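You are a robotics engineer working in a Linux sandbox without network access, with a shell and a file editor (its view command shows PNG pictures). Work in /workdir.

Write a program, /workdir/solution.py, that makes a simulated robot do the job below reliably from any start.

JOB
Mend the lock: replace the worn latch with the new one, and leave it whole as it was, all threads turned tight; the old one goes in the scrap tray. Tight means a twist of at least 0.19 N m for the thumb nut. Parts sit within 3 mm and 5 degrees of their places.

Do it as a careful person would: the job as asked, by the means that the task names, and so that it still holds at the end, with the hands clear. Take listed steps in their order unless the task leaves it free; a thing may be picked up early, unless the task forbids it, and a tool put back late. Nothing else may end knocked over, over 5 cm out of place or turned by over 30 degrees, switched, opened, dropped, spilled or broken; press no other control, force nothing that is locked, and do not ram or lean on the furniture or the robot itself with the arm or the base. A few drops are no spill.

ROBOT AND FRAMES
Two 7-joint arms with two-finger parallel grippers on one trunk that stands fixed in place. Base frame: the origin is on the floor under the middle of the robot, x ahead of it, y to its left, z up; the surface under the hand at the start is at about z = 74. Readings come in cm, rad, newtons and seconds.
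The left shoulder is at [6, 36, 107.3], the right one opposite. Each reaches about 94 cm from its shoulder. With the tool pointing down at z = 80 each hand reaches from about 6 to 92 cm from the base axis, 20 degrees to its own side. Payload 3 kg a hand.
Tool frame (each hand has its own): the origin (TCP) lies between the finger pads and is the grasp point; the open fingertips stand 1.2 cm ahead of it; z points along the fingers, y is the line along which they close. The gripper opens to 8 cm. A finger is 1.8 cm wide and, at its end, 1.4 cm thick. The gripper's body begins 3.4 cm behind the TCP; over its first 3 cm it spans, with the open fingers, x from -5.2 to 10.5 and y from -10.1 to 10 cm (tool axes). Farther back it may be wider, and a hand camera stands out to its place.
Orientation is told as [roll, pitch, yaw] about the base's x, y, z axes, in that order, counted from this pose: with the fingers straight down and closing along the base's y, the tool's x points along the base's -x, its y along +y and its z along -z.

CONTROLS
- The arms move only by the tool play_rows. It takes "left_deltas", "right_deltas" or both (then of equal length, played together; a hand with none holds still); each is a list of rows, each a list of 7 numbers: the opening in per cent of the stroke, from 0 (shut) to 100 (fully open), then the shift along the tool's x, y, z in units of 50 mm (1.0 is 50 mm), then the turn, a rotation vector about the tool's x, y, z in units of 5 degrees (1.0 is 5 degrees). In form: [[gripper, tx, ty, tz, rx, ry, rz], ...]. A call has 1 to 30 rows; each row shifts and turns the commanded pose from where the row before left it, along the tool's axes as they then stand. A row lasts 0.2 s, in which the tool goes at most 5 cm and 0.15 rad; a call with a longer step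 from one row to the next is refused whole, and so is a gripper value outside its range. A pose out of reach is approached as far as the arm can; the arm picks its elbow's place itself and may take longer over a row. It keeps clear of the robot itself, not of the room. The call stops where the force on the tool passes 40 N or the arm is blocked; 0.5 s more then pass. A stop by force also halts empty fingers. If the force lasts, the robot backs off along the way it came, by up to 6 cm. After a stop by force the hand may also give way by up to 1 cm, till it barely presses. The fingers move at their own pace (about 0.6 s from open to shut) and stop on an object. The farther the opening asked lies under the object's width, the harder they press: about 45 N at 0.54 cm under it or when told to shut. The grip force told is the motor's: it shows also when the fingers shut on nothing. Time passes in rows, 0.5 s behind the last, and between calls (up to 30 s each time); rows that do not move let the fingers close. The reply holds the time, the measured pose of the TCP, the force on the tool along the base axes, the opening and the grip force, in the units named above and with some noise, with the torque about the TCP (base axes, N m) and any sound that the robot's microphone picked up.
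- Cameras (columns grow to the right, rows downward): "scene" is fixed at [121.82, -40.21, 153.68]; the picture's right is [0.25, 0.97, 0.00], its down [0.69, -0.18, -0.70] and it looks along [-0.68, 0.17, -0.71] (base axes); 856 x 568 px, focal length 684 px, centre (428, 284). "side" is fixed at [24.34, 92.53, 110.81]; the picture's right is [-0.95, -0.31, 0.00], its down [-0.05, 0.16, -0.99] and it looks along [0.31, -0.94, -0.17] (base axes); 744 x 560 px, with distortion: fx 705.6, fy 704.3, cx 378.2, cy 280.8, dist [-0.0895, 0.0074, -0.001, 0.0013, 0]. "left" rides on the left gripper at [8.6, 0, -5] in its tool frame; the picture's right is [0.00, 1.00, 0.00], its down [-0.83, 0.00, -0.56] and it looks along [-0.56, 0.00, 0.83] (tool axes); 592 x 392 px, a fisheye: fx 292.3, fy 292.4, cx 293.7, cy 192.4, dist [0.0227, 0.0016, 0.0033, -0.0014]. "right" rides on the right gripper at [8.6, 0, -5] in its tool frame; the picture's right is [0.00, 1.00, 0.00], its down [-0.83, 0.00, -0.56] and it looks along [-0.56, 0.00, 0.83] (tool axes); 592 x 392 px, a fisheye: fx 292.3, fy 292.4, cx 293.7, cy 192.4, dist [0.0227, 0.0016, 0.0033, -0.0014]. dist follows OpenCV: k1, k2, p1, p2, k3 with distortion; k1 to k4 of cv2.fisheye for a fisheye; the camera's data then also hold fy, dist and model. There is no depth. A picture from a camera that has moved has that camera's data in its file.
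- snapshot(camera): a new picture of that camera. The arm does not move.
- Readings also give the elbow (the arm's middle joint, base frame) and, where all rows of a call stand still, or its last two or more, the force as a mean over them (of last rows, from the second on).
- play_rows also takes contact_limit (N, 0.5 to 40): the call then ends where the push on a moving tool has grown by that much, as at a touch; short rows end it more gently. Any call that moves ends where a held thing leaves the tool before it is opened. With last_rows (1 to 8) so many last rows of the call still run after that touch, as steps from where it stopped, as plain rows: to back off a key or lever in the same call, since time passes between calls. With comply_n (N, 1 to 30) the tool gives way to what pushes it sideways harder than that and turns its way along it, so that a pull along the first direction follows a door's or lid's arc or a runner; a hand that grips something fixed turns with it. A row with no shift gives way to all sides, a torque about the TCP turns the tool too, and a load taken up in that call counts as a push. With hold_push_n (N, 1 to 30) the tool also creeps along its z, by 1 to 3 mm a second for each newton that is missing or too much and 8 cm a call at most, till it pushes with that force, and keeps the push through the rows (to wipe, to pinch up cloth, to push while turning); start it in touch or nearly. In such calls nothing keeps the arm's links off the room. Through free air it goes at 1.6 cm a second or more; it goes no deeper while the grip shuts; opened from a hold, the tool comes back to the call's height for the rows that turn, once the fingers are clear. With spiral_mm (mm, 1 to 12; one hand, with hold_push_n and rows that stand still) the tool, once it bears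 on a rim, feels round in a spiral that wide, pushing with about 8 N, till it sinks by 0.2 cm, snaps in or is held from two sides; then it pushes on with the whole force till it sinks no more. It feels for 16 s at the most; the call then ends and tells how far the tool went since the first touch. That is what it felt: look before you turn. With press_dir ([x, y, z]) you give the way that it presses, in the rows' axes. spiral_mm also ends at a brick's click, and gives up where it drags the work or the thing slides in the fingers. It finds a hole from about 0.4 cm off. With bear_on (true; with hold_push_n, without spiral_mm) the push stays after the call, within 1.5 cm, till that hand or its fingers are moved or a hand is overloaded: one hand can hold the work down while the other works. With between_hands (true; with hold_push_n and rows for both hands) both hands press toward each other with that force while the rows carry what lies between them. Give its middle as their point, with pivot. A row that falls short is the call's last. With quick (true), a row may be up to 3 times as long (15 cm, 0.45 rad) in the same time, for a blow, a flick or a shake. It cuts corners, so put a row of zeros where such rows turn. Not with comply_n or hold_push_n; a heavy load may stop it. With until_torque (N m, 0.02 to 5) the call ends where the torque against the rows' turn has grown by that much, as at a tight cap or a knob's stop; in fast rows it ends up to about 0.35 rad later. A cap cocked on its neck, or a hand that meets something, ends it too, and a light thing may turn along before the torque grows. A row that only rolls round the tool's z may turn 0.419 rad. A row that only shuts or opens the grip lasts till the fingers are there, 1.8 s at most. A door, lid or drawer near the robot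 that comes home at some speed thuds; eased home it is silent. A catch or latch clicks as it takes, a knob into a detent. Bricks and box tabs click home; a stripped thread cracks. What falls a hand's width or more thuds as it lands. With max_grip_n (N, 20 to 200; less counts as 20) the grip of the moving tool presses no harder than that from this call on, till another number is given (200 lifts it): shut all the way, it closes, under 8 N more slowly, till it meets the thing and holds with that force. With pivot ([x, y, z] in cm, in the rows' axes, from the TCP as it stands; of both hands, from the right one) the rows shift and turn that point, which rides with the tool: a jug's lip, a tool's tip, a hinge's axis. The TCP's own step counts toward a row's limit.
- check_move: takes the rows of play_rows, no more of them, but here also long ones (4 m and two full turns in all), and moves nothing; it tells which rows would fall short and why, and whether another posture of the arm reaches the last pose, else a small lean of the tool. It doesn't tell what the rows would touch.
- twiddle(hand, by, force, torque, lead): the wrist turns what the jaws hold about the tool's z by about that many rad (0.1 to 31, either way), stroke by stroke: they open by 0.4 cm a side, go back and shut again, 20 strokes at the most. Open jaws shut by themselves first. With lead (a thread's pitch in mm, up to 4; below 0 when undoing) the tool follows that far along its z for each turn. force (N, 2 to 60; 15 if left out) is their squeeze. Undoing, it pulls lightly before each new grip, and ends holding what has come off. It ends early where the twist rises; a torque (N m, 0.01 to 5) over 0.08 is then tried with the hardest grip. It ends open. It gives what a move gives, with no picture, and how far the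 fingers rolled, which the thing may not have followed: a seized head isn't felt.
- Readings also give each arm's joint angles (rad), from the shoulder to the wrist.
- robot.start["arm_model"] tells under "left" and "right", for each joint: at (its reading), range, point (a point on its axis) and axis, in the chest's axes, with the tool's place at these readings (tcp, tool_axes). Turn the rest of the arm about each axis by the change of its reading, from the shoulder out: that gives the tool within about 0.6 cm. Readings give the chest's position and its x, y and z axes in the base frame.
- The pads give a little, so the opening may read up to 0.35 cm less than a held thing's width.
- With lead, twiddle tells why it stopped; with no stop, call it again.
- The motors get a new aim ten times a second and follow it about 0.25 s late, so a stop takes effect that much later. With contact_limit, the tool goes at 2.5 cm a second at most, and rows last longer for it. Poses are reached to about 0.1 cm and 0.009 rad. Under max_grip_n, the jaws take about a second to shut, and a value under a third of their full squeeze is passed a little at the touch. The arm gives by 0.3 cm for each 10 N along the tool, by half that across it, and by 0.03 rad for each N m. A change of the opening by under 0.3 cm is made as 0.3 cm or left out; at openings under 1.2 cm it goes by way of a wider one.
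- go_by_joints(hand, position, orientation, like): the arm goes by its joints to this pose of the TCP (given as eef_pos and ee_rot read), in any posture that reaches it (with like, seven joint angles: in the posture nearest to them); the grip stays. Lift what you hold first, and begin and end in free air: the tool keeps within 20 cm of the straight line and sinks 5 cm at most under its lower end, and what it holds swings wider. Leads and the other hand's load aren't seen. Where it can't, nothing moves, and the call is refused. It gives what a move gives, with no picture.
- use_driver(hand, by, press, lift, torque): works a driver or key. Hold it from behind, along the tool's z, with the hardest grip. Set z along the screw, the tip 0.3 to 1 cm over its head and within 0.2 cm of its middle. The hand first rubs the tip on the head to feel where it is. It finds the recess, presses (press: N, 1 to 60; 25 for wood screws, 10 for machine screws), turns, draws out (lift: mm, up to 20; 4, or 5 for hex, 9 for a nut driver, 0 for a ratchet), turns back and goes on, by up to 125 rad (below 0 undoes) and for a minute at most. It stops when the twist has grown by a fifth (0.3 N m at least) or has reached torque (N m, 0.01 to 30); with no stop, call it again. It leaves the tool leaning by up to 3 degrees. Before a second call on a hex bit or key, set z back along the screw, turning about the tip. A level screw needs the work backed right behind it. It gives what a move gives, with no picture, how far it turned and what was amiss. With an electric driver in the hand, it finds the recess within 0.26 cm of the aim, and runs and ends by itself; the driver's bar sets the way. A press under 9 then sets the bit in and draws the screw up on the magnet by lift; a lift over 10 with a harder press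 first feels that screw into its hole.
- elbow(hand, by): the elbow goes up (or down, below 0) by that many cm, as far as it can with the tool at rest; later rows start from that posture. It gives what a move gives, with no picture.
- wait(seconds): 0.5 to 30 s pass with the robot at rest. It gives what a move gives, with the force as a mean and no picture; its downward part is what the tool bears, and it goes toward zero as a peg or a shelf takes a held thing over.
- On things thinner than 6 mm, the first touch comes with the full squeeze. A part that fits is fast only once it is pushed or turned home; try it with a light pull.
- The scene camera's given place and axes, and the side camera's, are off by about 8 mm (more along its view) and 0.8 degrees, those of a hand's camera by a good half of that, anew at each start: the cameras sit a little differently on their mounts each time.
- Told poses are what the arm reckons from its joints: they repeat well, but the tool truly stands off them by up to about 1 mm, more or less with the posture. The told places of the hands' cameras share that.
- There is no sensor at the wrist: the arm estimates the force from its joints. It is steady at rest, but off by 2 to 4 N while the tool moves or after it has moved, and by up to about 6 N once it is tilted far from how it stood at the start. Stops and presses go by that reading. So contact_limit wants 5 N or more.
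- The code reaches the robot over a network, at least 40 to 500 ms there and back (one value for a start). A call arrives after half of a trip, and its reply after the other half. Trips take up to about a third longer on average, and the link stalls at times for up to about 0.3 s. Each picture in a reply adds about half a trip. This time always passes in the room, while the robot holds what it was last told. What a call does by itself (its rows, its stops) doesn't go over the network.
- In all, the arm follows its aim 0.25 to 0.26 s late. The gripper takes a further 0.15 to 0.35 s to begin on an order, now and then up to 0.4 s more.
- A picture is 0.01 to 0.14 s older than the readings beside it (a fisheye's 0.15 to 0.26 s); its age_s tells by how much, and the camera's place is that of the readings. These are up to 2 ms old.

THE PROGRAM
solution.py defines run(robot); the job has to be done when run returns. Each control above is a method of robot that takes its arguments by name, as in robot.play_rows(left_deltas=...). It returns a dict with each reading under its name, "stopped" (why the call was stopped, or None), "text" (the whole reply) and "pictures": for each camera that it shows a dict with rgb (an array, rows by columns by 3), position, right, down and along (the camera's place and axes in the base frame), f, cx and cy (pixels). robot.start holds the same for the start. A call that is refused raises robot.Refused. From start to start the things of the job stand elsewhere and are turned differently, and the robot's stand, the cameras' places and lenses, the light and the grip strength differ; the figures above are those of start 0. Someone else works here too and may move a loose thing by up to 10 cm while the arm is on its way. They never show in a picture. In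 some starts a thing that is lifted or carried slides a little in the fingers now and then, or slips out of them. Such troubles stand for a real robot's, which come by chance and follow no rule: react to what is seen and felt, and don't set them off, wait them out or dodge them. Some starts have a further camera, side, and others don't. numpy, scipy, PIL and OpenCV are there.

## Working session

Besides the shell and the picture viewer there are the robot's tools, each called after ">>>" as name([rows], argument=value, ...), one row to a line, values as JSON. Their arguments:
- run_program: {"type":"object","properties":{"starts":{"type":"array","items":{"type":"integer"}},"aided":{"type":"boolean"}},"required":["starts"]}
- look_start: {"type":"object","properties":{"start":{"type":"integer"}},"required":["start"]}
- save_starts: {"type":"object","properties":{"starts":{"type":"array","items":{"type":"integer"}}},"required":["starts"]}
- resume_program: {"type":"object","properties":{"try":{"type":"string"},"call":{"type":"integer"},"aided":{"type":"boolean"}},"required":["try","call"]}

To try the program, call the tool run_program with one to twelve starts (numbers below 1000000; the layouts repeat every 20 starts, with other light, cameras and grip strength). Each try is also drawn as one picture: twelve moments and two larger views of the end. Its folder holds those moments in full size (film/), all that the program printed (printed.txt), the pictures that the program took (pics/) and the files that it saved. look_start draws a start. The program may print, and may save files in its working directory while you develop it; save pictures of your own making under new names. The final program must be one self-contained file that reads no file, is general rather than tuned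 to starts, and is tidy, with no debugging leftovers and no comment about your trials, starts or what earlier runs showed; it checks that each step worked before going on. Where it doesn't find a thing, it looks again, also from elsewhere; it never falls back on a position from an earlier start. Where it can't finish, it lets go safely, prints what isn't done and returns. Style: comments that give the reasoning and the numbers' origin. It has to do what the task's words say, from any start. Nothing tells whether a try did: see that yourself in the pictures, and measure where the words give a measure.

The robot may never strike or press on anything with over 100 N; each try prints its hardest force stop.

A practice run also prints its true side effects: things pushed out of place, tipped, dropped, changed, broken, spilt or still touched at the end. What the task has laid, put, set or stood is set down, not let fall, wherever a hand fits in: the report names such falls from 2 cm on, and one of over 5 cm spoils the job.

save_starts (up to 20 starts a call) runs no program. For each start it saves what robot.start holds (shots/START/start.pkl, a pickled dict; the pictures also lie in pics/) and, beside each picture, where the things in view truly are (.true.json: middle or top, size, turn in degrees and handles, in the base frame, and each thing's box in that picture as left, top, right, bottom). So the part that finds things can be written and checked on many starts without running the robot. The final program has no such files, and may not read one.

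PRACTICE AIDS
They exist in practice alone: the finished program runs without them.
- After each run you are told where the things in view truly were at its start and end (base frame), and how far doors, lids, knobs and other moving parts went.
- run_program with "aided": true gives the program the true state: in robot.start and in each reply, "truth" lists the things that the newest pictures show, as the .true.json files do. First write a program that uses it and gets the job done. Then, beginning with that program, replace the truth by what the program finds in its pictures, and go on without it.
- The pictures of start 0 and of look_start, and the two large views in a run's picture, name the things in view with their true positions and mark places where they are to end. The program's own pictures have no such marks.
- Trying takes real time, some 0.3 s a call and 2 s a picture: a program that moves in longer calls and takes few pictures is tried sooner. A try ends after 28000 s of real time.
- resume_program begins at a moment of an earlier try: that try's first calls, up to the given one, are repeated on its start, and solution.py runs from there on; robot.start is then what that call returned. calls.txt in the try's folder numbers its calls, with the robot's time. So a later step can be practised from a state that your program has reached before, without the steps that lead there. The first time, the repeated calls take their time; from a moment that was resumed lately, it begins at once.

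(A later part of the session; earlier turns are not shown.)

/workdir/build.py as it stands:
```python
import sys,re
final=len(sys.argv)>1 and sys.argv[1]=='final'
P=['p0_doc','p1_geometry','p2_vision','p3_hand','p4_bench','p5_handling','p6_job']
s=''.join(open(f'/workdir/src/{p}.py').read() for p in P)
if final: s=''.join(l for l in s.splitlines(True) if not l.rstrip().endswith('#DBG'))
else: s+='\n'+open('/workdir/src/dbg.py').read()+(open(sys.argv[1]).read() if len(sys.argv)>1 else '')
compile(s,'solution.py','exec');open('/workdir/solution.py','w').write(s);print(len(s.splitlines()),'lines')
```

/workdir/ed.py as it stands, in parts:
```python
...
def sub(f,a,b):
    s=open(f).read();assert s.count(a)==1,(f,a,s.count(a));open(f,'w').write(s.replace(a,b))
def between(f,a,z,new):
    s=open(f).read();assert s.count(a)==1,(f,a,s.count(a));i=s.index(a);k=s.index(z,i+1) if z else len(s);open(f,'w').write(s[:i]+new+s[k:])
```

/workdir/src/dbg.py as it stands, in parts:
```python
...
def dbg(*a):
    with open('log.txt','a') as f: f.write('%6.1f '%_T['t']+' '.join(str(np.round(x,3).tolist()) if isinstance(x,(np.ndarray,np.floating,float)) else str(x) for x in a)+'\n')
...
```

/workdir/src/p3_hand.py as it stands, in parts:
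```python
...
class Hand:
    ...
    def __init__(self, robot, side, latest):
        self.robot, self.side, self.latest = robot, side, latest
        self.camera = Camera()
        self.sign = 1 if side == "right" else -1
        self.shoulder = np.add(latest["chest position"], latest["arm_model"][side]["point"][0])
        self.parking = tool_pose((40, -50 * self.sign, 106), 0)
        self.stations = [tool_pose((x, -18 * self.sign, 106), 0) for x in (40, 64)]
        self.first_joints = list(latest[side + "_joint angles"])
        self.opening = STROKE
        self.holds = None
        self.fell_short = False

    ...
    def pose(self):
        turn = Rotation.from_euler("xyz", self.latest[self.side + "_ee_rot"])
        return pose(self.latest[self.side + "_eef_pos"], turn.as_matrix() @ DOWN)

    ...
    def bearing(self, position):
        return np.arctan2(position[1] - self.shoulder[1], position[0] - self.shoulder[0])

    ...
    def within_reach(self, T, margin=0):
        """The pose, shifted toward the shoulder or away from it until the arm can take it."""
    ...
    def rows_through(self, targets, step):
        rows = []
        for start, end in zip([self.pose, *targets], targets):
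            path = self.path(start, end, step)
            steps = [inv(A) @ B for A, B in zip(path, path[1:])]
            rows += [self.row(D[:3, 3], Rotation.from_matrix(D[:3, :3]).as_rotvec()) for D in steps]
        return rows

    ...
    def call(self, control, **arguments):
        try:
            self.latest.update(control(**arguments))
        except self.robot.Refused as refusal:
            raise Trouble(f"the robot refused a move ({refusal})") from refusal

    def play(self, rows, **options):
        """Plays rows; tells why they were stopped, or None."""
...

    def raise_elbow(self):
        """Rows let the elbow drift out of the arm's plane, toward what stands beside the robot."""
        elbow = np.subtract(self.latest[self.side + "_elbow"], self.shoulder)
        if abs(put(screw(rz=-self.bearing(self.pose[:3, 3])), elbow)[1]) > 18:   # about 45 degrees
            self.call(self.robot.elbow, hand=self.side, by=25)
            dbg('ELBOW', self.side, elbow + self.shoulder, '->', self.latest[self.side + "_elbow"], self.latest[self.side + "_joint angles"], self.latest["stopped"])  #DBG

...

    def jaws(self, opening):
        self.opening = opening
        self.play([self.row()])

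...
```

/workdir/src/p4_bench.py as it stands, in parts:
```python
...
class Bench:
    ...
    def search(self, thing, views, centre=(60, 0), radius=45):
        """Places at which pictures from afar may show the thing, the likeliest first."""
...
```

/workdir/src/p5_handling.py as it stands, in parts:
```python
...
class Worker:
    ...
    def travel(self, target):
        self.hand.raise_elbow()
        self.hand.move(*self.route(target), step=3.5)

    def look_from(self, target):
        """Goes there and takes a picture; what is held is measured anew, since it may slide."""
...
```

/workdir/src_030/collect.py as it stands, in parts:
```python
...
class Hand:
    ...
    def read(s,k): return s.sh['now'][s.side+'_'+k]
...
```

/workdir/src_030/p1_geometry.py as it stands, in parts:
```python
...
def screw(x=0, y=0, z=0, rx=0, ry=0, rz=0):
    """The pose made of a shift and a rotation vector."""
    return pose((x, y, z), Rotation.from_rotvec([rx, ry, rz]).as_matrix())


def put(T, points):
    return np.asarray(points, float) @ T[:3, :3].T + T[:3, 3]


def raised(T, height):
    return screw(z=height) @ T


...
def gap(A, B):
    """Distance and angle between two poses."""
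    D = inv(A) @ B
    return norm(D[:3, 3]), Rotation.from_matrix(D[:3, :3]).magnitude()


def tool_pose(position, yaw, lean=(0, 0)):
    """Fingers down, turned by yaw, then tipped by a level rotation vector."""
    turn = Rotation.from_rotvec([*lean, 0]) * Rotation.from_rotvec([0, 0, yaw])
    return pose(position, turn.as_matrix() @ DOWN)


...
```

```bash
cd /workdir && awk '$1>660 && $1<840' runs/038_start153/log.txt | grep -v -E "LOOK|expected|flat|searched" | cut -c1-200 | head -90
```

```text
 662.8   #372 r 13 {'contact_limit': 6} [40.95, -16.07, 75.36] [-0.002, -0.002, -0.613] F [-0.8, 0.7, 0.7] tz 0.05 w 3.99 0.1 el 131.99 j -0.494 0.391  
 663.6   #373 r 1  [40.95, -16.05, 75.49] [0.0, 0.0, -0.613] F [-1.5, 0.9, -0.1] tz -0.01 w 3.99 0.0 el 132.1 j -0.497 0.396  
 665.0   #374 r 1  [40.95, -16.06, 75.44] [-0.002, 0.0, -0.613] F [-1.4, 0.5, 0.0] tz -0.01 w 2.48 38.0 el 132.11 j -0.496 0.394  
 667.4   #375 r 8 {'contact_limit': 20} [40.9, -16.07, 78.43] [-0.002, 0.0, -0.613] F [0.6, -0.9, -0.1] tz -0.13 w 0.0 29.5 el 134.2 j -0.635 0.524 STOP stopped in row 8 (right hand): the held thing l
 667.4 TROUBLE the thumb nut slipped out of the fingers
 668.6   #376 r 1  [40.9, -16.07, 78.43] [-0.002, 0.0, -0.613] F [0.4, -0.7, -0.2] tz -0.14 w 0.59 0.1 el 134.2 j -0.635 0.524  
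 670.9   #377 r 8  [40.89, -16.1, 83.0] [-0.002, -0.002, -0.613] F [-0.1, 0.5, -1.2] tz -0.01 w 0.59 0.1 el 137.09 j -0.93 0.768  
 672.7   #378 r 1  [40.87, -16.08, 82.98] [-0.002, -0.002, -0.613] F [-0.5, -0.4, -0.3] tz -0.15 w 8.01 0.1 el 137.09 j -0.929 0.768  
 675.0   #379 r 8  [40.45, -16.04, 88.92] [0.002, 0.004, -0.082] F [-0.1, 0.1, -0.3] tz -0.13 w 8.01 0.1 el 138.91 j -1.176 0.864  
 678.6   #381 r 14  [40.75, -16.49, 88.91] [-0.002, 0.002, 1.22] F [0.1, 0.0, 0.6] tz -0.03 w 8.01 0.0 el 137.31 j -1.412 -0.241  
 678.6 plan thumb nut (40.88 -16.00 74.00 y-0.3 t0.0) cost 0.065 right [0.00 0.00 1.45 | -0.0 -0.0 -0.0] stop None
 683.2   #383 r 1  [40.75, -16.49, 88.91] [-0.002, 0.002, 1.22] F [0.0, 0.1, 0.6] tz -0.03 w 8.01 0.2 el 137.31 j -1.412 -0.241  
 686.4   #384 r 13  [40.91, -16.02, 82.4] [0.003, 0.0, -0.004] F [0.4, -0.4, 0.1] tz -0.08 w 8.01 0.2 el 136.49 j -2.192 0.976  
 686.4    recognise thumb nut (40.96 -16.02 73.99 y-0.2 t0.0) 0.912
 687.8   #386 r 1  [40.91, -16.02, 82.4] [0.003, 0.0, -0.004] F [0.3, -0.2, 0.1] tz -0.07 w 3.99 0.2 el 136.49 j -2.192 0.976  
 689.0   #387 r 3  [40.89, -16.03, 77.9] [0.003, 0.0, -0.004] F [1.1, -1.2, 1.7] tz -0.13 w 3.99 0.0 el 132.59 j -2.344 1.285  
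 689.8   #388 r 1  [41.06, -16.01, 78.03] [-0.004, -0.007, -0.004] F [-0.3, -0.2, 0.2] tz -0.03 w 3.99 0.0 el 132.4 j -2.316 1.309  
 690.6   #389 r 1  [40.91, -15.99, 77.95] [-0.003, 0.005, -0.004] F [-0.2, 0.4, 0.2] tz -0.07 w 3.99 0.0 el 132.1 j -2.292 1.304  
 693.8   #390 r 13 {'contact_limit': 6} [40.9, -16.02, 75.46] [0.002, 0.0, -0.003] F [-0.8, -1.1, 1.7] tz 0.07 w 3.99 0.1 el 128.31 j -2.255 1.456  
 694.5   #391 r 1  [40.9, -16.03, 75.47] [0.002, 0.0, -0.003] F [-0.5, -1.2, 1.9] tz 0.07 w 3.99 0.0 el 128.31 j -2.253 1.456  
 695.7   #392 r 1  [41.02, -16.01, 75.42] [0.001, 0.0, 0.005] F [0.2, -1.3, 0.9] tz -0.03 w 2.48 37.7 el 128.22 j -2.255 1.447  
 697.9   #393 r 8 {'contact_limit': 20} [40.98, -16.03, 78.34] [0.001, 0.0, 0.005] F [0.1, -0.4, -2.3] tz 0.02 w 2.48 37.6 el 130.41 j -2.138 1.368  
 697.9 ELBOW right [27.32, -45.08, 130.41] -> [24.58, -36.4, 134.12] [2.852, -0.382, -2.506, 2.627, -0.841, 0.298, 1.124] None
 706.0   #394 r 30  [58.62, -7.64, 82.81] [0.002, -0.002, -2.494] F [1.6, -0.4, -0.4] tz -0.03 w 2.48 37.6 el 118.6 j -1.934 -2.597  
 707.0   #395 r 2  [58.61, -7.63, 82.81] [0.002, -0.002, -2.494] F [1.2, -0.6, -0.3] tz -0.05 w 2.48 37.7 el 118.6 j -1.934 -2.595  
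 707.0    grip thumb nut (58.65 -7.60 81.47 y-143.3 t0.2) change [-0.01 0.00 -0.08 | 0.0 0.3 0.0] support 0.93 0.93 
 707.0    lock_in (59.01 -11.02 74.05 y0.1 t0.0) 0.72
 708.0   #397 r 1  [58.52, -7.73, 81.28] [0.002, 0.002, -2.485] F [-0.4, 1.4, 0.7] tz -0.13 w 2.48 38.1 el 117.79 j -1.958 -2.595  
 709.9   #398 r 10 {'contact_limit': 6} [58.52, -7.67, 80.33] [0.0, 0.005, -2.485] F [1.7, 0.2, 1.5] tz -0.03 w 2.48 38.2 el 117.31 j -1.974 -2.59 STOP stopped in row 7 (right hand): the force on the 
 711.1   #399 r 5 {'contact_limit': 6} [58.52, -7.67, 80.33] [0.0, 0.005, -2.485] F [2.0, 0.5, 1.9] tz -0.05 w 2.48 38.3 el 117.31 j -1.974 -2.59 STOP stopped in row 3 (right hand): the force on the t
 711.1    work in 0.558 [-0.04, 0.021]
 714.4   #400 r 13  [58.63, -7.7, 80.27] [-0.002, 0.011, -1.066] F [1.4, 3.8, 1.0] tz -0.18 w 2.48 37.7 el 125.41 j -2.351 2.075  
 715.6   #401 r 3  [58.63, -7.7, 80.27] [-0.004, 0.011, -1.066] F [2.8, 4.8, -3.8] tz -0.2 w 2.48 37.7 el 125.41 j -2.351 2.075  
 716.4   #402 r 1  [58.63, -7.7, 80.27] [-0.004, 0.011, -1.066] F [1.7, 3.7, 1.3] tz -0.21 w 2.48 37.6 el 125.41 j -2.349 2.075  
 718.0   #403 r 1  [58.63, -7.7, 80.27] [-0.005, 0.01, -1.066] F [0.3, -0.3, 1.6] tz -0.22 w 3.57 0.0 el 125.41 j -2.349 2.073  
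 721.2   #404 r 13  [58.64, -7.82, 80.27] [-0.007, -0.003, -2.475] F [-0.1, -0.4, -0.3] tz 0.01 w 3.57 0.1 el 114.4 j -1.894 -2.588  
 722.0   #405 r 1  [58.62, -7.67, 80.28] [-0.007, -0.004, -2.501] F [1.1, -0.7, -0.1] tz 0.1 w 3.57 0.0 el 114.39 j -1.895 -2.562  
 722.8   #406 r 1  [58.53, -7.61, 80.32] [0.005, 0.009, -2.487] F [0.3, -1.0, 0.2] tz 0.02 w 3.57 0.1 el 114.61 j -1.897 -2.562  
 723.6   #407 r 1  [58.66, -7.66, 80.36] [-0.004, -0.005, -2.487] F [-0.9, -0.5, -0.5] tz 0.06 w 3.57 0.0 el 114.52 j -1.894 -2.574  
 724.7   #408 r 1  [58.63, -7.61, 80.36] [-0.004, -0.005, -2.487] F [-2.3, 0.5, -0.4] tz 0.0 w 2.52 37.9 el 114.52 j -1.894 -2.574  
 728.0   #409 r 13 {'until_torque': 0.36} [58.58, -7.59, 80.31] [-0.004, 0.007, -1.063] F [-1.1, 5.2, -0.1] tz -0.09 w 2.52 37.7 el 125.31 j -2.344 2.08  
 728.0 tighten 1.577 4.858 0
 729.6   #410 r 1  [58.58, -7.59, 80.3] [-0.002, 0.007, -1.063] F [0.6, -0.6, -0.4] tz -0.06 w 3.6 0.1 el 125.31 j -2.344 2.084  
 732.9   #411 r 13  [58.76, -7.88, 80.29] [-0.005, -0.003, -2.478] F [-0.3, 0.7, 0.3] tz -0.12 w 3.6 0.0 el 114.3 j -1.892 -2.587  
 733.7   #412 r 1  [58.6, -7.59, 80.27] [-0.006, -0.004, -2.496] F [-0.1, -0.6, 0.4] tz -0.12 w 3.6 0.1 el 114.29 j -1.894 -2.564  
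 734.5   #413 r 1  [58.53, -7.65, 80.27] [0.004, -0.002, -2.487] F [-0.2, 0.6, -0.6] tz 0.03 w 3.6 0.0 el 114.5 j -1.894 -2.566  
 735.3   #414 r 1  [58.66, -7.7, 80.15] [0.004, -0.002, -2.487] F [0.2, 0.4, 0.4] tz -0.07 w 3.6 0.1 el 114.39 j -1.897 -2.569  
 736.3   #415 r 1  [58.64, -7.59, 80.18] [0.0, 0.007, -2.486] F [-0.9, 2.0, 0.1] tz 0.04 w 2.52 37.6 el 114.3 j -1.895 -2.567  
 739.5   #416 r 13 {'until_torque': 0.36} [58.58, -7.58, 80.09] [0.002, 0.011, -1.063] F [-0.7, 5.1, 1.0] tz -0.12 w 2.52 38.4 el 125.3 j -2.351 2.08  
 739.5 tighten 2.35 4.859 0
 741.1   #417 r 1  [58.58, -7.57, 80.08] [0.002, 0.01, -1.066] F [0.3, 0.0, 1.0] tz -0.08 w 3.64 0.1 el 125.3 j -2.351 2.086  
 744.5   #418 r 13  [58.68, -7.94, 80.3] [-0.004, 0.002, -2.477] F [0.4, -0.4, -0.3] tz 0.02 w 3.64 0.0 el 114.5 j -1.895 -2.587  
 745.3   #419 r 1  [58.66, -7.68, 80.14] [-0.004, 0.002, -2.489] F [-0.4, -0.9, -0.3] tz -0.07 w 3.64 0.0 el 114.41 j -1.899 -2.571  
 746.5   #420 r 1  [58.62, -7.6, 80.15] [-0.006, 0.002, -2.489] F [-1.6, 0.8, -0.5] tz -0.08 w 2.48 38.0 el 114.41 j -1.899 -2.571  
 749.8   #421 r 13 {'until_torque': 0.36} [58.59, -7.59, 80.07] [0.0, 0.012, -1.063] F [-0.6, 4.5, 2.2] tz 0.08 w 2.48 38.2 el 125.22 j -2.347 2.079  
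 749.8 tighten 3.123 4.858 0
 751.4   #422 r 1  [58.59, -7.6, 80.07] [0.0, 0.012, -1.066] F [1.2, -0.3, 1.7] tz 0.08 w 3.57 0.0 el 125.22 j -2.347 2.082  
 754.6   #423 r 13  [58.69, -7.75, 80.13] [-0.007, 0.0, -2.475] F [-0.8, 0.5, -1.4] tz -0.07 w 3.57 0.0 el 114.29 j -1.897 -2.588  
 755.4   #424 r 1  [58.63, -7.69, 80.01] [-0.007, -0.001, -2.494] F [-0.1, 0.6, -0.4] tz -0.15 w 3.57 0.1 el 114.29 j -1.899 -2.567  
 756.3   #425 r 1  [58.6, -7.64, 80.11] [0.002, 0.0, -2.494] F [-0.1, 0.2, -0.5] tz -0.12 w 3.57 0.1 el 114.51 j -1.899 -2.56  
 757.5   #426 r 1  [58.59, -7.64, 80.11] [0.002, 0.0, -2.485] F [-0.4, 0.4, -0.1] tz -0.08 w 2.48 38.1 el 114.41 j -1.899 -2.569  
 760.8   #427 r 13 {'until_torque': 0.36} [58.62, -7.63, 80.05] [0.0, 0.007, -1.056] F [0.9, 4.1, 0.9] tz -0.03 w 2.48 38.1 el 125.2 j -2.351 2.077  
 760.8 tighten 3.895 4.851 0
 762.4   #428 r 1  [58.61, -7.63, 80.04] [-0.002, 0.009, -1.056] F [0.0, -0.5, 0.1] tz 0.0 w 3.6 0.2 el 125.23 j -2.349 2.075  
 765.5   #429 r 13  [58.66, -7.81, 80.13] [-0.005, -0.003, -2.478] F [1.5, 0.4, -0.3] tz -0.11 w 3.6 0.1 el 114.42 j -1.897 -2.585  
 766.3   #430 r 1  [58.59, -7.63, 80.03] [-0.005, -0.003, -2.496] F [2.1, -0.6, -0.8] tz 0.0 w 3.6 0.2 el 114.29 j -1.901 -2.564  
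 767.1   #431 r 1  [58.6, -7.66, 79.95] [0.004, -0.002, -2.494] F [0.7, -0.9, -0.6] tz -0.03 w 3.6 0.0 el 114.4 j -1.904 -2.559  
 768.3   #432 r 1  [58.58, -7.63, 79.98] [0.004, -0.002, -2.486] F [0.2, 0.1, -1.0] tz -0.11 w 2.52 38.3 el 114.4 j -1.902 -2.567  
 771.6   #433 r 13 {'until_torque': 0.36} [58.61, -7.64, 79.9] [0.002, 0.004, -1.049] F [1.6, 4.1, 0.9] tz -0.02 w 2.52 38.5 el 125.09 j -2.351 2.077  
 771.6 tighten 4.666 4.843 0
 772.8   #434 r 1  [58.61, -7.77, 79.89] [0.002, 0.003, -1.04] F [-0.4, -0.7, 0.2] tz -0.15 w 3.64 0.0 el 125.1 j -2.349 2.068  
 776.0   #435 r 13  [58.65, -7.69, 79.94] [0.002, 0.002, -2.487] F [0.2, -0.7, 0.4] tz 0.04 w 3.64 0.0 el 114.4 j -1.904 -2.567  
 776.8   #436 r 1  [58.57, -7.6, 79.92] [0.001, 0.002, -2.496] F [1.1, -1.2, 0.0] tz -0.03 w 3.64 0.0 el 114.4 j -1.904 -2.557  
 777.6   #437 r 1  [58.63, -7.68, 79.93] [-0.007, 0.0, -2.487] F [1.2, -1.0, 0.0] tz 0.03 w 3.64 0.0 el 114.3 j -1.902 -2.574  
 778.4   #438 r 1  [58.56, -7.66, 79.91] [0.005, -0.007, -2.487] F [0.7, -1.2, -0.2] tz -0.08 w 3.64 0.0 el 114.4 j -1.904 -2.569  
 779.6   #439 r 1  [58.57, -7.64, 79.92] [0.005, -0.007, -2.487] F [0.6, -1.0, -0.2] tz -0.08 w 2.52 37.7 el 114.4 j -1.904 -2.569  
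 782.8   #440 r 13 {'until_torque': 0.36} [58.61, -7.64, 79.82] [-0.002, 0.007, -1.058] F [0.1, 5.1, 0.9] tz -0.05 w 2.52 37.9 el 125.01 j -2.351 2.08  
 782.8 tighten 5.439 4.852 0
 784.0   #441 r 1  [58.7, -7.86, 79.91] [-0.003, 0.007, -1.058] F [-0.4, 0.9, -0.5] tz -0.17 w 3.6 0.1 el 125.1 j -2.347 2.077  
 787.2   #442 r 13  [58.58, -7.57, 79.96] [-0.007, -0.007, -2.487] F [-0.2, 0.0, -0.4] tz -0.05 w 3.6 0.1 el 114.19 j -1.899 -2.576  
 788.0   #443 r 1  [58.69, -7.66, 79.85] [0.0, 0.004, -2.491] F [0.3, -0.2, -0.8] tz -0.02 w 3.6 0.0 el 114.3 j -1.904 -2.566  
 788.8   #444 r 1  [58.51, -7.66, 79.76] [0.0, 0.002, -2.491] F [0.5, 0.0, -0.2] tz 0.01 w 3.6 0.0 el 114.29 j -1.904 -2.562  
 789.6   #445 r 1  [58.64, -7.64, 79.92] [0.002, -0.007, -2.49] F [0.3, -0.8, -1.1] tz -0.13 w 3.6 0.0 el 114.29 j -1.902 -2.569  
 790.6   #446 r 1  [58.63, -7.6, 79.91] [0.002, -0.007, -2.489] F [-0.9, 0.7, -0.9] tz -0.11 w 2.48 37.9 el 114.29 j -1.902 -2.569  
 792.5   #447 r 7 {'until_torque': 0.36} [58.61, -7.63, 79.87] [0.001, 0.002, 1.265] F [-0.5, -1.7, 0.0] tz 0.0 w 2.48 38.5 el 118.4 j -2.026 -0.077  
 792.5 tighten 5.841 2.53 0
 793.5   #448 r 1  [58.58, -7.63, 79.85] [0.001, 0.002, 1.265] F [-0.3, -1.5, 0.0] tz 0.03 w 3.57 0.0 el 118.4 j -2.026 -0.077  
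 794.3   #449 r 1  [58.63, -7.67, 79.78] [0.004, 0.0, 0.997] F [0.5, 0.0, -1.2] tz 0.12 w 3.57 0.1 el 118.8 j -2.046 0.185  
 795.1   #450 r 1  [58.63, -7.69, 79.77] [-0.004, 0.002, 0.993] F [0.6, -0.1, -1.2] tz 0.01 w 3.57 0.0 el 118.89 j -2.047 0.192  
 796.3   #451 r 1  [58.58, -7.64, 79.79] [-0.002, 0.002, 0.993] F [-1.9, -0.2, -1.2] tz -0.03 w 2.52 38.1 el 118.89 j -2.046 0.192  
```

```bash
cd /workdir && cat > st1.py <<'EOF'
import glob,re,sys
for f in sorted(glob.glob('runs/0[23]*_start*/log.txt')):
    js={'l':[],'r':[]}
    for l in open(f):
        m=re.search(r'#\d+ ([lr]) .* el ([\d.]+) j (\S+) (\S+)',l)
        if m: js[m[1]].append((float(m[3]),float(m[4]),float(m[2])))
    out=[]
    for s,v in js.items():
        if v:
            n=sum(abs(a)>1.6 for a,_,_ in v)
            if n: out.append(f'{s}: {n}/{len(v)} max {max(abs(a) for a,_,_ in v):.2f} last {v[-1][0]}')
    print(f[5:17],*out) if out else None
print(len(glob.glob('runs/0[23]*_start*/log.txt')))
EOF
python3 st1.py
```

```text
020_start40/ r: 72/102 max 2.64 last 2.513
022_start41/ r: 127/366 max 2.53 last 0.77
022_start43/ r: 1/375 max 1.66 last 1.656
022_start52/ r: 1/328 max 2.24 last 2.241
023_start41/ l: 50/72 max 2.52 last 0.871 r: 77/534 max 2.53 last 0.265
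023_start46/ r: 1/265 max 2.25 last 2.255
023_start50/ r: 4/346 max 2.20 last 2.199
025_start104 r: 256/456 max 2.69 last 0.794
026_start110 l: 2/120 max 2.27 last 2.265 r: 282/915 max 2.53 last 2.169
026_start111 l: 1/51 max 2.25 last 2.25 r: 411/896 max 2.58 last 2.075
026_start114 r: 1/268 max 2.13 last 2.126
027_start114 r: 870/1100 max 2.54 last 2.093
027_start116 l: 9/149 max 2.27 last 0.859 r: 39/331 max 2.51 last 2.26
028_start118 r: 552/752 max 2.55 last 2.032
028_start119 r: 479/729 max 2.55 last 2.11
028_start123 r: 816/1440 max 2.55 last 2.155
029_start124 l: 27/76 max 2.73 last 2.224 r: 838/1069 max 2.56 last 1.831
029_start126 r: 784/982 max 2.57 last 2.066
030_start134 r: 257/491 max 2.65 last 0.862
030_start139 r: 254/470 max 2.69 last 0.796
031_start143 r: 1/339 max 2.26 last 2.257
031_start144 r: 130/337 max 2.57 last 0.852
032_start152 r: 271/469 max 2.78 last 1.03
032_start154 r: 310/597 max 2.66 last 0.85
033_start161 l: 3/48 max 2.27 last 2.257 r: 14/662 max 2.19 last 1.529
033_start162 r: 3/589 max 1.67 last 1.358
033_start163 l: 157/221 max 2.31 last 1.028 r: 400/1132 max 2.60 last 2.091
033_start172 l: 6/23 max 2.47 last 2.201 r: 227/819 max 2.56 last 2.232
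033_start173 r: 782/918 max 2.87 last 2.211
034_start173 l: 89/108 max 2.67 last 2.648
034_start174 r: 3/769 max 2.08 last 0.824
034_start175 l: 32/62 max 2.39 last 0.251 r: 5/535 max 1.76 last 1.389
034_start176 l: 10/86 max 2.16 last 2.119 r: 312/538 max 2.88 last 2.098
034_start177 l: 2/25 max 2.20 last 2.112
034_start179 l: 8/106 max 2.26 last 2.119 r: 178/636 max 2.60 last 1.827
035_start173 l: 1/2 max 2.50 last -0.386
036_start176 r: 1/409 max 1.67 last -0.89
038_start153 r: 123/569 max 2.36 last -0.464
102
```

```bash
cd /workdir && grep -c leant runs/*/log.txt | grep -v ':0'; for f in $(grep -l leant runs/*/log.txt); do echo $f; grep leant $f | head -3 | sed 's/{[^}]*}//' | cut -c1-260; done
```

```text
runs/018_start18/log.txt:1
runs/022_start43/log.txt:1
runs/033_start161/log.txt:1
runs/033_start163/log.txt:2
runs/034_start174/log.txt:37
runs/034_start179/log.txt:12
runs/018_start18/log.txt
1066.0   #592 r 24  [41.97, -40.16, 78.5] [-0.529, -0.131, 1.522] F [0.5, -2.5, 1.3] tz -0.19 w 2.52 34.9 j -2.098 0.194 STOP stopped in row 15 (right hand): the arm was blocked (forearm on something outside); the commanded pose is now  the right forearm leant
runs/022_start43/log.txt
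1028.7   #551 r 22  [52.54, -26.25, 94.29] [-0.234, -0.312, 0.911] F [1.3, -0.4, 1.2] tz 0.12 w 8.0 0.0 el 118.5 j 1.656 0.288 STOP stopped in row 13 (right hand): the arm was blocked (upper arm on something outside); the commanded pose is no the right upper a
runs/033_start161/log.txt
1030.0   #589 r 27  [43.89, -34.15, 101.15] [0.005, -0.005, 0.363] F [0.8, -0.1, -0.2] tz -0.2 w 8.0 0.0 el 125.5 j 2.014 0.426 STOP stopped in row 22 (right hand): the arm was blocked (forearm on something outside); the commanded pose is now  the right forear
runs/033_start163/log.txt
1365.9   #596 r 19  [51.15, -30.86, 96.36] [-0.003, -0.01, 0.545] F [0.5, 0.5, 1.3] tz 0.06 w 7.98 0.2 el 120.39 j 1.747 0.382 STOP stopped in row 12 (right hand): the arm was blocked (forearm on something outside); the commanded pose is now  the right forearm
1591.5   #668 r 21  [49.71, -33.16, 98.23] [-0.003, -0.007, 0.464] F [1.2, 0.2, 0.0] tz 0.11 w 7.98 0.1 el 128.2 j 1.82 0.305 STOP stopped in row 14 (right hand): the arm was blocked (forearm on something outside); the commanded pose is now  the right forearm 
runs/034_start174/log.txt
1191.1   #641 r 9  [49.87, -33.75, 81.8] [-0.002, -0.005, -0.127] F [2.6, 1.3, 0.3] tz -0.01 w 7.97 0.1 el 115.41 j 1.384 1.084 STOP stopped in row 4 (right hand): the arm was blocked; the commanded pose is now the measured one the right forearm leant on somet
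1192.0   #642 r 1  [49.85, -33.74, 81.72] [-0.004, -0.005, -0.125] F [2.6, 1.4, 0.2] tz -0.01 w 7.97 0.0 el 115.42 j 1.381 1.082  the right forearm leant on something, up to 15 N stops so far: 1
1194.3   #643 r 3  [50.24, -32.38, 82.28] [0.0, -0.004, -0.124] F [0.2, 2.5, -0.5] tz 0.11 w 7.97 0.0 el 115.7 j 1.393 1.101 STOP stopped in row 3 (right hand): the arm was blocked (forearm on something outside); the commanded pose is now t the right forearm l
runs/034_start179/log.txt
 593.2   #339 r 8  [49.72, -36.7, 82.89] [-0.002, -0.396, 0.964] F [2.3, -1.0, -0.8] tz 0.03 w 7.94 0.1 el 119.9 j 1.236 -0.241 STOP stopped in row 7 (right hand): the arm was blocked; the commanded pose is now the measured one the right forearm leant on somet
 594.0   #340 r 1  [49.72, -36.71, 82.89] [-0.002, -0.396, 0.964] F [2.4, -1.0, -0.8] tz 0.04 w 7.94 0.0 el 119.9 j 1.236 -0.241  the right forearm leant on something, up to 8 N stops so far: 1
 594.8   #341 r 1  [49.75, -36.61, 83.03] [0.0, -0.396, 0.962] F [2.5, -1.0, 0.2] tz 0.0 w 7.94 0.1 el 119.92 j 1.239 -0.241  the right forearm leant on something, up to 28 N stops so far: 1
```

```bash
cd /workdir && cat > st2.py <<'EOF'
import glob,re,sys
for d in sys.argv[1:]:
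    f=f'runs/{d}/log.txt';prev={'l':None,'r':None};step='';print(d)
    for l in open(f):
        if 'STEP' in l: step=l.strip()[:40]
        m=re.search(r'#\d+ ([lr]) .*?(\[[-\d., ]+\]) (\[[-\d., ]+\]) F .* el ([\d.]+) j (\S+) (\S+)',l)
        if m:
            s=m[1];j=float(m[5]);p=prev[s]
            if p and (abs(j)>1.6)!=(abs(p[0])>1.6): print('  ',step,s,p[1],p[0],'->',m[2],j,'el',m[4])
            prev[s]=(j,m[2])
EOF
python3 st2.py 022_start41 025_start104 030_start134 030_start139 031_start144 032_start152 032_start154 038_start153 022_start52 023_start46
```

```text
022_start41
   624.8 STEP fit the new latch r [57.71, -0.27, 87.69] 0.941 -> [39.98, -49.96, 106.07] 2.255 el 131.01
   1054.8 STEP screw the second thumb nut o r [58.84, -11.4, 90.01] 2.087 -> [39.96, -49.95, 106.2] 0.77 el 133.99
025_start104
   703.5 STEP fit the new latch r [39.97, -49.99, 106.07] 0.36 -> [41.62, 8.7, 85.7] 2.323 el 130.79
   1066.2 STEP screw the second thumb nut o r [55.16, -17.0, 83.29] 2.056 -> [39.93, -49.87, 106.18] 0.794 el 133.39
030_start134
   592.8 STEP fit the new latch r [40.1, -50.05, 106.04] 0.435 -> [45.6, 6.03, 85.68] 2.297 el 130.11
   902.6 STEP screw the second thumb nut on r [65.22, -17.04, 83.36] 2.079 -> [40.09, -49.99, 105.92] 0.862 el 132.11
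030_start139
   598.6 STEP fit the new latch r [40.13, -50.08, 106.02] 0.344 -> [36.93, 7.29, 85.84] 2.232 el 132.51
   963.3 STEP screw the second thumb nut on r [55.18, -17.03, 83.31] 2.058 -> [40.01, -50.01, 106.03] 0.796 el 133.6
031_start144
   666.7 STEP fit the new latch r [40.05, -49.99, 105.89] 0.337 -> [41.64, 9.26, 85.64] 2.327 el 130.38
   1045.9 STEP screw the second thumb nut o r [58.83, -11.46, 89.97] 1.998 -> [39.99, -50.05, 105.91] 0.852 el 132.4
032_start152
   226.0 STEP take the second thumb nut off r [39.97, -50.1, 105.92] 0.435 -> [43.78, -22.1, 86.13] 1.766 el 138.7
   596.3 STEP put the worn latch in the scr r [60.95, -13.2, 87.96] 2.246 -> [40.21, -50.14, 105.96] 0.719 el 135.29
   685.9 STEP fit the new latch r [40.21, -50.14, 105.96] 0.719 -> [58.64, 13.12, 85.93] 2.157 el 117.9
   998.4 STEP screw the first thumb nut on r [50.06, -11.31, 86.31] 2.0 -> [40.09, -50.17, 105.8] 0.805 el 133.69
   998.4 STEP screw the first thumb nut on r [40.09, -50.17, 105.8] 0.805 -> [49.86, -10.87, 86.24] 1.834 el 126.2
   998.4 STEP screw the first thumb nut on r [50.16, -11.38, 86.21] 1.943 -> [39.97, -50.05, 105.98] 0.841 el 132.59
   998.4 STEP screw the first thumb nut on r [39.97, -50.05, 105.98] 0.841 -> [49.87, -10.86, 86.27] 1.796 el 124.21
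   998.4 STEP screw the first thumb nut on r [50.14, -11.3, 86.27] 1.894 -> [39.96, -49.97, 106.08] 0.88 el 131.4
   998.4 STEP screw the first thumb nut on r [39.96, -49.97, 106.08] 0.88 -> [49.88, -10.91, 86.22] 1.766 el 122.41
   998.4 STEP screw the first thumb nut on r [50.12, -11.46, 86.24] 1.836 -> [40.01, -50.09, 105.89] 0.925 el 129.9
   998.4 STEP screw the first thumb nut on r [40.01, -50.09, 105.89] 0.925 -> [49.83, -10.85, 86.24] 1.728 el 119.9
   998.4 STEP screw the first thumb nut on r [50.06, -11.42, 86.28] 1.775 -> [40.05, -49.95, 106.01] 0.963 el 127.99
   998.4 STEP screw the first thumb nut on r [40.05, -49.95, 106.01] 0.963 -> [49.79, -10.88, 86.3] 1.693 el 117.32
   998.4 STEP screw the first thumb nut on r [50.08, -11.24, 86.25] 1.733 -> [40.04, -50.12, 105.85] 0.991 el 125.99
   998.4 STEP screw the first thumb nut on r [40.04, -50.12, 105.85] 0.991 -> [49.74, -10.87, 86.21] 1.662 el 114.7
   998.4 STEP screw the first thumb nut on r [50.14, -11.43, 86.22] 1.688 -> [39.93, -49.98, 106.19] 1.009 el 123.43
   998.4 STEP screw the first thumb nut on r [39.93, -49.98, 106.19] 1.009 -> [49.91, -10.94, 86.23] 1.628 el 111.59
   998.4 STEP screw the first thumb nut on r [50.06, -11.51, 86.23] 1.637 -> [40.05, -49.89, 106.15] 1.026 el 120.29
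   998.4 STEP screw the first thumb nut on r [40.05, -49.89, 106.15] 1.026 -> [49.78, -10.92, 86.25] 1.634 el 112.31
   998.4 STEP screw the first thumb nut on r [50.17, -11.42, 86.26] 1.644 -> [39.84, -50.1, 105.97] 1.025 el 120.89
   998.4 STEP screw the first thumb nut on r [39.84, -50.1, 105.97] 1.025 -> [49.8, -10.89, 86.23] 1.625 el 111.49
   998.4 STEP screw the first thumb nut on r [50.13, -11.49, 86.25] 1.641 -> [40.0, -49.92, 106.27] 1.023 el 120.49
   998.4 STEP screw the first thumb nut on r [40.0, -49.92, 106.27] 1.023 -> [49.91, -10.86, 86.21] 1.634 el 112.01
   998.4 STEP screw the first thumb nut on r [50.12, -11.46, 86.26] 1.648 -> [39.92, -50.08, 105.9] 1.026 el 121.01
   998.4 STEP screw the first thumb nut on r [39.92, -50.08, 105.9] 1.026 -> [49.75, -10.89, 86.24] 1.616 el 110.8
   998.4 STEP screw the first thumb nut on r [50.21, -11.44, 86.26] 1.625 -> [40.06, -50.01, 106.17] 1.03 el 119.7
   998.4 STEP screw the first thumb nut on r [40.06, -50.01, 106.17] 1.03 -> [49.84, -10.88, 86.3] 1.62 el 111.2
   998.4 STEP screw the first thumb nut on r [50.06, -11.34, 86.25] 1.662 -> [39.98, -49.88, 106.32] 1.016 el 121.71
   998.4 STEP screw the first thumb nut on r [39.98, -49.88, 106.32] 1.016 -> [49.8, -10.85, 86.26] 1.628 el 111.82
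   998.4 STEP screw the first thumb nut on r [50.21, -11.35, 86.28] 1.641 -> [39.99, -50.08, 105.99] 1.028 el 120.49
   998.4 STEP screw the first thumb nut on r [39.99, -50.08, 105.99] 1.028 -> [49.87, -10.94, 86.3] 1.63 el 112.01
   998.4 STEP screw the first thumb nut on r [50.19, -11.34, 86.35] 1.648 -> [39.94, -50.05, 105.94] 1.026 el 121.09
   998.4 STEP screw the first thumb nut on r [39.94, -50.05, 105.94] 1.026 -> [49.8, -10.85, 86.28] 1.616 el 110.79
   998.4 STEP screw the first thumb nut on r [50.21, -11.44, 86.28] 1.627 -> [39.95, -49.97, 106.11] 1.028 el 119.72
   998.4 STEP screw the first thumb nut on r [39.95, -49.97, 106.11] 1.028 -> [49.82, -10.88, 86.22] 1.621 el 111.2
   998.4 STEP screw the first thumb nut on r [50.12, -11.27, 86.25] 1.662 -> [40.04, -50.05, 106.04] 1.023 el 121.9
   998.4 STEP screw the first thumb nut on r [40.04, -50.05, 106.04] 1.023 -> [49.77, -10.77, 86.38] 1.623 el 111.59
   998.4 STEP screw the first thumb nut on r [50.19, -11.4, 86.38] 1.637 -> [40.15, -49.9, 106.15] 1.026 el 120.52
   998.4 STEP screw the first thumb nut on r [40.15, -49.9, 106.15] 1.026 -> [49.81, -10.94, 86.17] 1.634 el 112.01
   998.4 STEP screw the first thumb nut on r [50.12, -11.44, 86.25] 1.651 -> [40.06, -49.96, 106.01] 1.03 el 121.08
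032_start154
   781.8 STEP fit the new latch r [39.85, -49.96, 105.93] 0.401 -> [46.19, 5.52, 85.72] 2.32 el 130.41
   1171.3 STEP screw the second thumb nut o r [65.25, -17.0, 83.34] 2.096 -> [39.87, -49.89, 105.99] 0.85 el 132.12
038_start153
   643.4 STEP screw the first thumb nut on r [40.75, -16.49, 88.91] -1.412 -> [40.91, -16.02, 82.4] -2.192 el 136.49
   838.8 STEP screw the second thumb nut on r [46.27, -21.3, 82.97] -2.039 -> [46.08, -20.84, 89.66] -1.539 el 137.21
022_start52
   616.1 STEP fit the new latch r [60.75, -13.9, 85.7] 1.023 -> [40.01, -50.03, 106.25] 2.241 el 130.61
023_start46
   744.6 STEP screw the second thumb nut on r [63.81, -11.46, 90.02] 0.93 -> [40.08, -50.01, 105.93] 2.255 el 131.31
```

```bash
cd /workdir && cp -r src src_038 && cat > e1.py <<'EOF'
from ed import *
between(h,"    def raise_elbow(self):","    def jaws(self, opening):",'''    def mind_posture(self):
        """Rows let the elbow drift out of the arm's plane, toward what stands beside the robot.
        They can also wind the shoulder or the wrist half round, up against its limit."""
        elbow = np.subtract(self.latest[self.side + "_elbow"], self.shoulder)
        if abs(put(screw(rz=-self.bearing(self.pose[:3, 3])), elbow)[1]) > 18:   # about 45 degrees
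            self.call(self.robot.elbow, hand=self.side, by=25)
            dbg('ELBOW', self.side, elbow + self.shoulder, '->', self.latest[self.side + "_elbow"], self.latest[self.side + "_joint angles"], self.latest["stopped"])  #DBG
        if self.fell_short or (abs(self.latest[self.side + "_joint angles"][2]) > np.pi / 2 and not self.holds):
            self.unwind()

    def unwind(self):
        """Takes the arm back to its first posture by its joints. The tool may stray and sink on
        that way, so rows first bring it high over the open table, as far as they still can."""
        self.fell_short = False
        for T in (self.within_reach(raised(self.pose, self.aloft[2, 3] - self.pose[2, 3])), self.aloft):
            if self.play(self.rows_through([T], 2.5)) or gap(self.pose, T)[0] > 1:
                break
        dbg('UNWINDING', self.side, self.latest[self.side + "_eef_pos"], self.latest[self.side + "_joint angles"])  #DBG
        self.call(self.robot.go_by_joints, hand=self.side, position=self.aloft[:3, 3].tolist(),
                  orientation=[0, 0, 0], like=self.first_joints)
        dbg('UNWOUND', self.latest["time_s"], self.side, self.latest[self.side + "_eef_pos"], self.latest[self.side + "_joint angles"], self.latest["stopped"])  #DBG

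''')
sub(h,'''        self.first_joints =''','''        self.aloft = tool_pose((68, -25 * self.sign, 108), 0)
        self.first_joints =''')
s=open(w).read()
s=s.replace('''                hand.raise_elbow()
                if hand.fell_short:
                    hand.unwind()
''','''                hand.mind_posture()
''').replace('raise_elbow','mind_posture')
open(w,'w').write(s)
EOF
python3 e1.py && cat ed.py && sed -n '/def lift/,/def look/p' src/p3_hand.py && grep -n "mind_posture" src/*.py && python3 build.py
```

```text
g,v,h,b,w,j=['/workdir/src/'+n+'.py' for n in ('p1_geometry','p2_vision','p3_hand','p4_bench','p5_handling','p6_job')]
def sub(f,a,b):
    s=open(f).read();assert s.count(a)==1,(f,a,s.count(a));open(f,'w').write(s.replace(a,b))
def between(f,a,z,new):
    s=open(f).read();assert s.count(a)==1,(f,a,s.count(a));i=s.index(a);k=s.index(z,i+1) if z else len(s);open(f,'w').write(s[:i]+new+s[k:])
    def lift(self, height):
        """Lifts gently; tells whether the load came free."""
        return not self.play(self.rows_through([raised(self.pose, height)], 0.4), contact_limit=20)

    def mind_posture(self):
        """Rows let the elbow drift out of the arm's plane, toward what stands beside the robot.
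        They can also wind the shoulder or the wrist half round, up against its limit."""
        elbow = np.subtract(self.latest[self.side + "_elbow"], self.shoulder)
        if abs(put(screw(rz=-self.bearing(self.pose[:3, 3])), elbow)[1]) > 18:   # about 45 degrees
            self.call(self.robot.elbow, hand=self.side, by=25)
            dbg('ELBOW', self.side, elbow + self.shoulder, '->', self.latest[self.side + "_elbow"], self.latest[self.side + "_joint angles"], self.latest["stopped"])  #DBG
        if self.fell_short or (abs(self.latest[self.side + "_joint angles"][2]) > np.pi / 2 and not self.holds):
            self.unwind()

    def unwind(self):
        """Takes the arm back to its first posture by its joints. The tool may stray and sink on
        that way, so rows first bring it high over the open table, as far as they still can."""
        self.fell_short = False
        for T in (self.within_reach(raised(self.pose, self.aloft[2, 3] - self.pose[2, 3])), self.aloft):
            if self.play(self.rows_through([T], 2.5)) or gap(self.pose, T)[0] > 1:
                break
        dbg('UNWINDING', self.side, self.latest[self.side + "_eef_pos"], self.latest[self.side + "_joint angles"])  #DBG
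        self.call(self.robot.go_by_joints, hand=self.side, position=self.aloft[:3, 3].tolist(),
                  orientation=[0, 0, 0], like=self.first_joints)
        dbg('UNWOUND', self.latest["time_s"], self.side, self.latest[self.side + "_eef_pos"], self.latest[self.side + "_joint angles"], self.latest["stopped"])  #DBG

    def jaws(self, opening):
        self.opening = opening
        self.play([self.row()])

    def look(self, *targets, step=4.5):
src/p3_hand.py:196:    def mind_posture(self):
src/p5_handling.py:58:        self.hand.mind_posture()
src/p5_handling.py:63:        self.hand.mind_posture()
src/p5_handling.py:387:                hand.mind_posture()
1822 lines
```

>>> run_program(starts=[184,194,199,41,185,186])

```text
start 184: the program ran to its end; ended at 915 s after 543 calls; force stops 0; side effects: none; picture: runs/039_start184/film.png
truly, at the start (base frame, cm): new latch middle [42.8, 9.9, 74.8], turned 157.0 degrees; lock cover middle [59.0, -11.0, 79.0], turned -90.0 degrees; thumb nut middle [58.6, -7.6, 79.2], turned -90.0 degrees; thumb nut middle [55.2, -17.0, 79.2], turned -90.0 degrees; worn latch middle [61.2, -7.8, 77.0], turned -90.0 degrees; lock scrap top [70.0, 12.3, 74.4], turned -65.0 degrees; scrap tray middle [70.0, 12.3, 75.5], turned -65.0 degrees; cover rest middle [62.0, -35.5, 74.6], turned -90.0 degrees; leaflet middle [90.3, -24.2, 87.3], turned -77.0 degrees
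truly, at the end (base frame, cm): new latch middle [61.2, -7.8, 77.0], turned -90.0 degrees; lock cover middle [59.1, -11.0, 79.0], turned -90.0 degrees; thumb nut middle [58.6, -7.6, 79.2], turned 44.0 degrees; thumb nut middle [55.2, -17.0, 79.2], turned 25.0 degrees; worn latch middle [69.9, 12.5, 75.2], turned -80.0 degrees; lock scrap top [70.0, 12.3, 74.4], turned -65.0 degrees; oat flaker middle [56.0, -87.2, 101.8], turned 0.0 degrees; cover rest middle [62.0, -35.5, 74.6], turned -90.0 degrees
The lock is mended.

start 194: the program ran to its end; ended at 1231 s after 699 calls; force stops 0; side effects: none; picture: runs/039_start194/film.png
truly, at the start (base frame, cm): new latch middle [46.4, 5.9, 74.8], turned -18.0 degrees; lock cover middle [69.0, -11.0, 79.0], turned -90.0 degrees; thumb nut middle [68.6, -7.6, 79.2], turned -90.0 degrees; thumb nut middle [65.2, -17.0, 79.2], turned -90.0 degrees; worn latch middle [71.2, -7.8, 77.0], turned -90.0 degrees; lock scrap top [75.5, 23.5, 74.4], turned 121.0 degrees; cover rest middle [72.0, -35.5, 74.6], turned -90.0 degrees; scrap tray middle [75.5, 23.5, 75.5], turned 121.0 degrees; leaflet middle [90.8, -26.0, 87.3], turned -87.0 degrees
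truly, at the end (base frame, cm): new latch middle [71.2, -7.8, 77.0], turned -90.0 degrees; lock cover middle [69.1, -11.1, 79.0], turned -90.0 degrees; thumb nut middle [68.6, -7.6, 79.2], turned 45.0 degrees; thumb nut middle [65.2, -17.0, 79.2], turned 30.0 degrees; worn latch middle [75.3, 23.6, 75.2], turned -87.0 degrees; lock scrap top [75.5, 23.5, 74.4], turned 121.0 degrees; oat flaker middle [66.0, -87.3, 101.8], turned 0.0 degrees
Trouble: the worn latch slipped out of the fingers.
The lock is mended.

start 199: the program ran to its end; ended at 1181 s after 700 calls; force stops 0; side effects: none; picture: runs/039_start199/film.png
truly, at the start (base frame, cm): new latch middle [37.8, 6.9, 74.8], turned 173.0 degrees; lock cover middle [59.0, -11.0, 79.0], turned -90.0 degrees; thumb nut middle [58.6, -7.6, 79.2], turned -90.0 degrees; thumb nut middle [55.2, -17.0, 79.2], turned -90.0 degrees; worn latch middle [61.2, -7.8, 77.0], turned -90.0 degrees; lock scrap top [70.9, 16.2, 74.4], turned -57.0 degrees; scrap tray middle [70.9, 16.2, 75.5], turned -57.0 degrees; cover rest middle [62.0, -35.5, 74.6], turned -90.0 degrees; leaflet middle [84.3, -22.4, 87.3], turned -79.0 degrees
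truly, at the end (base frame, cm): new latch middle [61.2, -7.8, 77.0], turned -90.0 degrees; lock cover middle [59.1, -11.0, 79.0], turned -90.0 degrees; thumb nut middle [58.6, -7.6, 79.2], turned 120.0 degrees; thumb nut middle [55.2, -17.0, 79.2], turned -146.0 degrees; worn latch middle [71.1, 16.0, 75.2], turned -57.0 degrees; lock scrap top [70.9, 16.2, 74.4], turned -57.0 degrees; oat flaker middle [56.0, -87.3, 101.8], turned 0.0 degrees; cover rest middle [62.0, -35.5, 74.6], turned -90.0 degrees
Trouble: the cover slipped out of the fingers.
Trouble: the cover does not go into its place.
Trouble: the thumb nut slipped out of the fingers.
Trouble: the thumb nut slipped out of the fingers.
The lock is mended.

start 41: the program ran to its end; ended at 976 s after 556 calls; force stops 0; side effects: none; picture: runs/039_start41/film.png
truly, at the start (base frame, cm): new latch middle [45.8, 7.0, 74.8], turned 163.0 degrees; lock cover middle [59.0, -11.0, 79.0], turned -90.0 degrees; thumb nut middle [58.6, -7.6, 79.2], turned -90.0 degrees; thumb nut middle [55.2, -17.0, 79.2], turned -90.0 degrees; worn latch middle [61.2, -7.8, 77.0], turned -90.0 degrees; lock scrap top [70.8, 11.3, 74.4], turned -102.0 degrees; cover rest middle [62.0, -35.5, 74.6], turned -90.0 degrees; scrap tray middle [70.8, 11.3, 75.5], turned -102.0 degrees; leaflet middle [90.9, -25.2, 87.3], turned -106.0 degrees
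truly, at the end (base frame, cm): new latch middle [61.2, -7.7, 77.0], turned -89.0 degrees; lock cover middle [59.1, -11.0, 79.0], turned -90.0 degrees; thumb nut middle [58.6, -7.6, 79.2], turned 20.0 degrees; thumb nut middle [55.2, -17.0, 79.2], turned 28.0 degrees; worn latch middle [70.9, 11.3, 75.2], turned -102.0 degrees; lock scrap top [70.8, 11.3, 74.4], turned -102.0 degrees; oat flaker middle [56.0, -87.2, 101.8], turned 0.0 degrees; cover rest middle [62.0, -35.5, 74.6], turned -90.0 degrees
The lock is mended.

start 185: the program ran to its end; ended at 966 s after 512 calls; force stops 0; side effects: none; picture: runs/039_start185/film.png
truly, at the start (base frame, cm): new latch middle [45.6, -11.2, 74.8], turned -109.0 degrees; lock cover middle [64.0, -16.0, 79.0], turned -90.0 degrees; thumb nut middle [63.6, -12.6, 79.2], turned -90.0 degrees; thumb nut middle [60.2, -22.0, 79.2], turned -90.0 degrees; worn latch middle [66.2, -12.8, 77.0], turned -90.0 degrees; lock scrap top [73.0, 4.0, 74.4], turned -8.0 degrees; scrap tray middle [73.0, 4.0, 75.5], turned -8.0 degrees; cover rest middle [67.0, -40.5, 74.6], turned -90.0 degrees; leaflet middle [89.9, -29.4, 87.3], turned -87.0 degrees
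truly, at the end (base frame, cm): new latch middle [66.2, -12.8, 77.0], turned -90.0 degrees; lock cover middle [64.0, -16.0, 79.0], turned -90.0 degrees; thumb nut middle [63.6, -12.6, 79.2], turned 36.0 degrees; thumb nut middle [60.2, -22.0, 79.2], turned 39.0 degrees; worn latch middle [72.1, 3.5, 75.2], turned 171.0 degrees; lock scrap top [73.0, 4.0, 74.4], turned -8.0 degrees; cover rest middle [67.0, -40.5, 74.6], turned -90.0 degrees
The lock is mended.

start 186: the program ran to its end; ended at 1010 s after 575 calls; force stops 0; side effects: none; picture: runs/039_start186/film.png
truly, at the start (base frame, cm): new latch middle [47.8, -4.6, 74.8], turned -69.0 degrees; lock cover middle [64.0, -11.0, 79.0], turned -90.0 degrees; thumb nut middle [63.6, -7.6, 79.2], turned -90.0 degrees; thumb nut middle [60.2, -17.0, 79.2], turned -90.0 degrees; worn latch middle [66.2, -7.8, 77.0], turned -90.0 degrees; lock scrap top [65.2, 17.0, 74.4], turned 0.0 degrees; cover rest middle [67.0, -35.5, 74.6], turned -90.0 degrees; scrap tray middle [65.2, 17.0, 75.5], turned 0.0 degrees
truly, at the end (base frame, cm): new latch middle [66.2, -7.8, 77.0], turned -90.0 degrees; lock cover middle [64.0, -11.1, 79.0], turned -90.0 degrees; thumb nut middle [63.6, -7.6, 79.2], turned 39.0 degrees; thumb nut middle [60.2, -17.0, 79.2], turned 32.0 degrees; worn latch middle [65.1, 17.0, 75.2], turned 0.0 degrees; lock scrap top [65.2, 17.0, 74.4], turned 0.0 degrees; oat flaker middle [61.0, -87.2, 101.8], turned 0.0 degrees; cover rest middle [67.0, -35.5, 74.6], turned -90.0 degrees
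Trouble: the cover slipped out of the fingers.
Trouble: the cover slipped out of the fingers.
The lock is mended.
```

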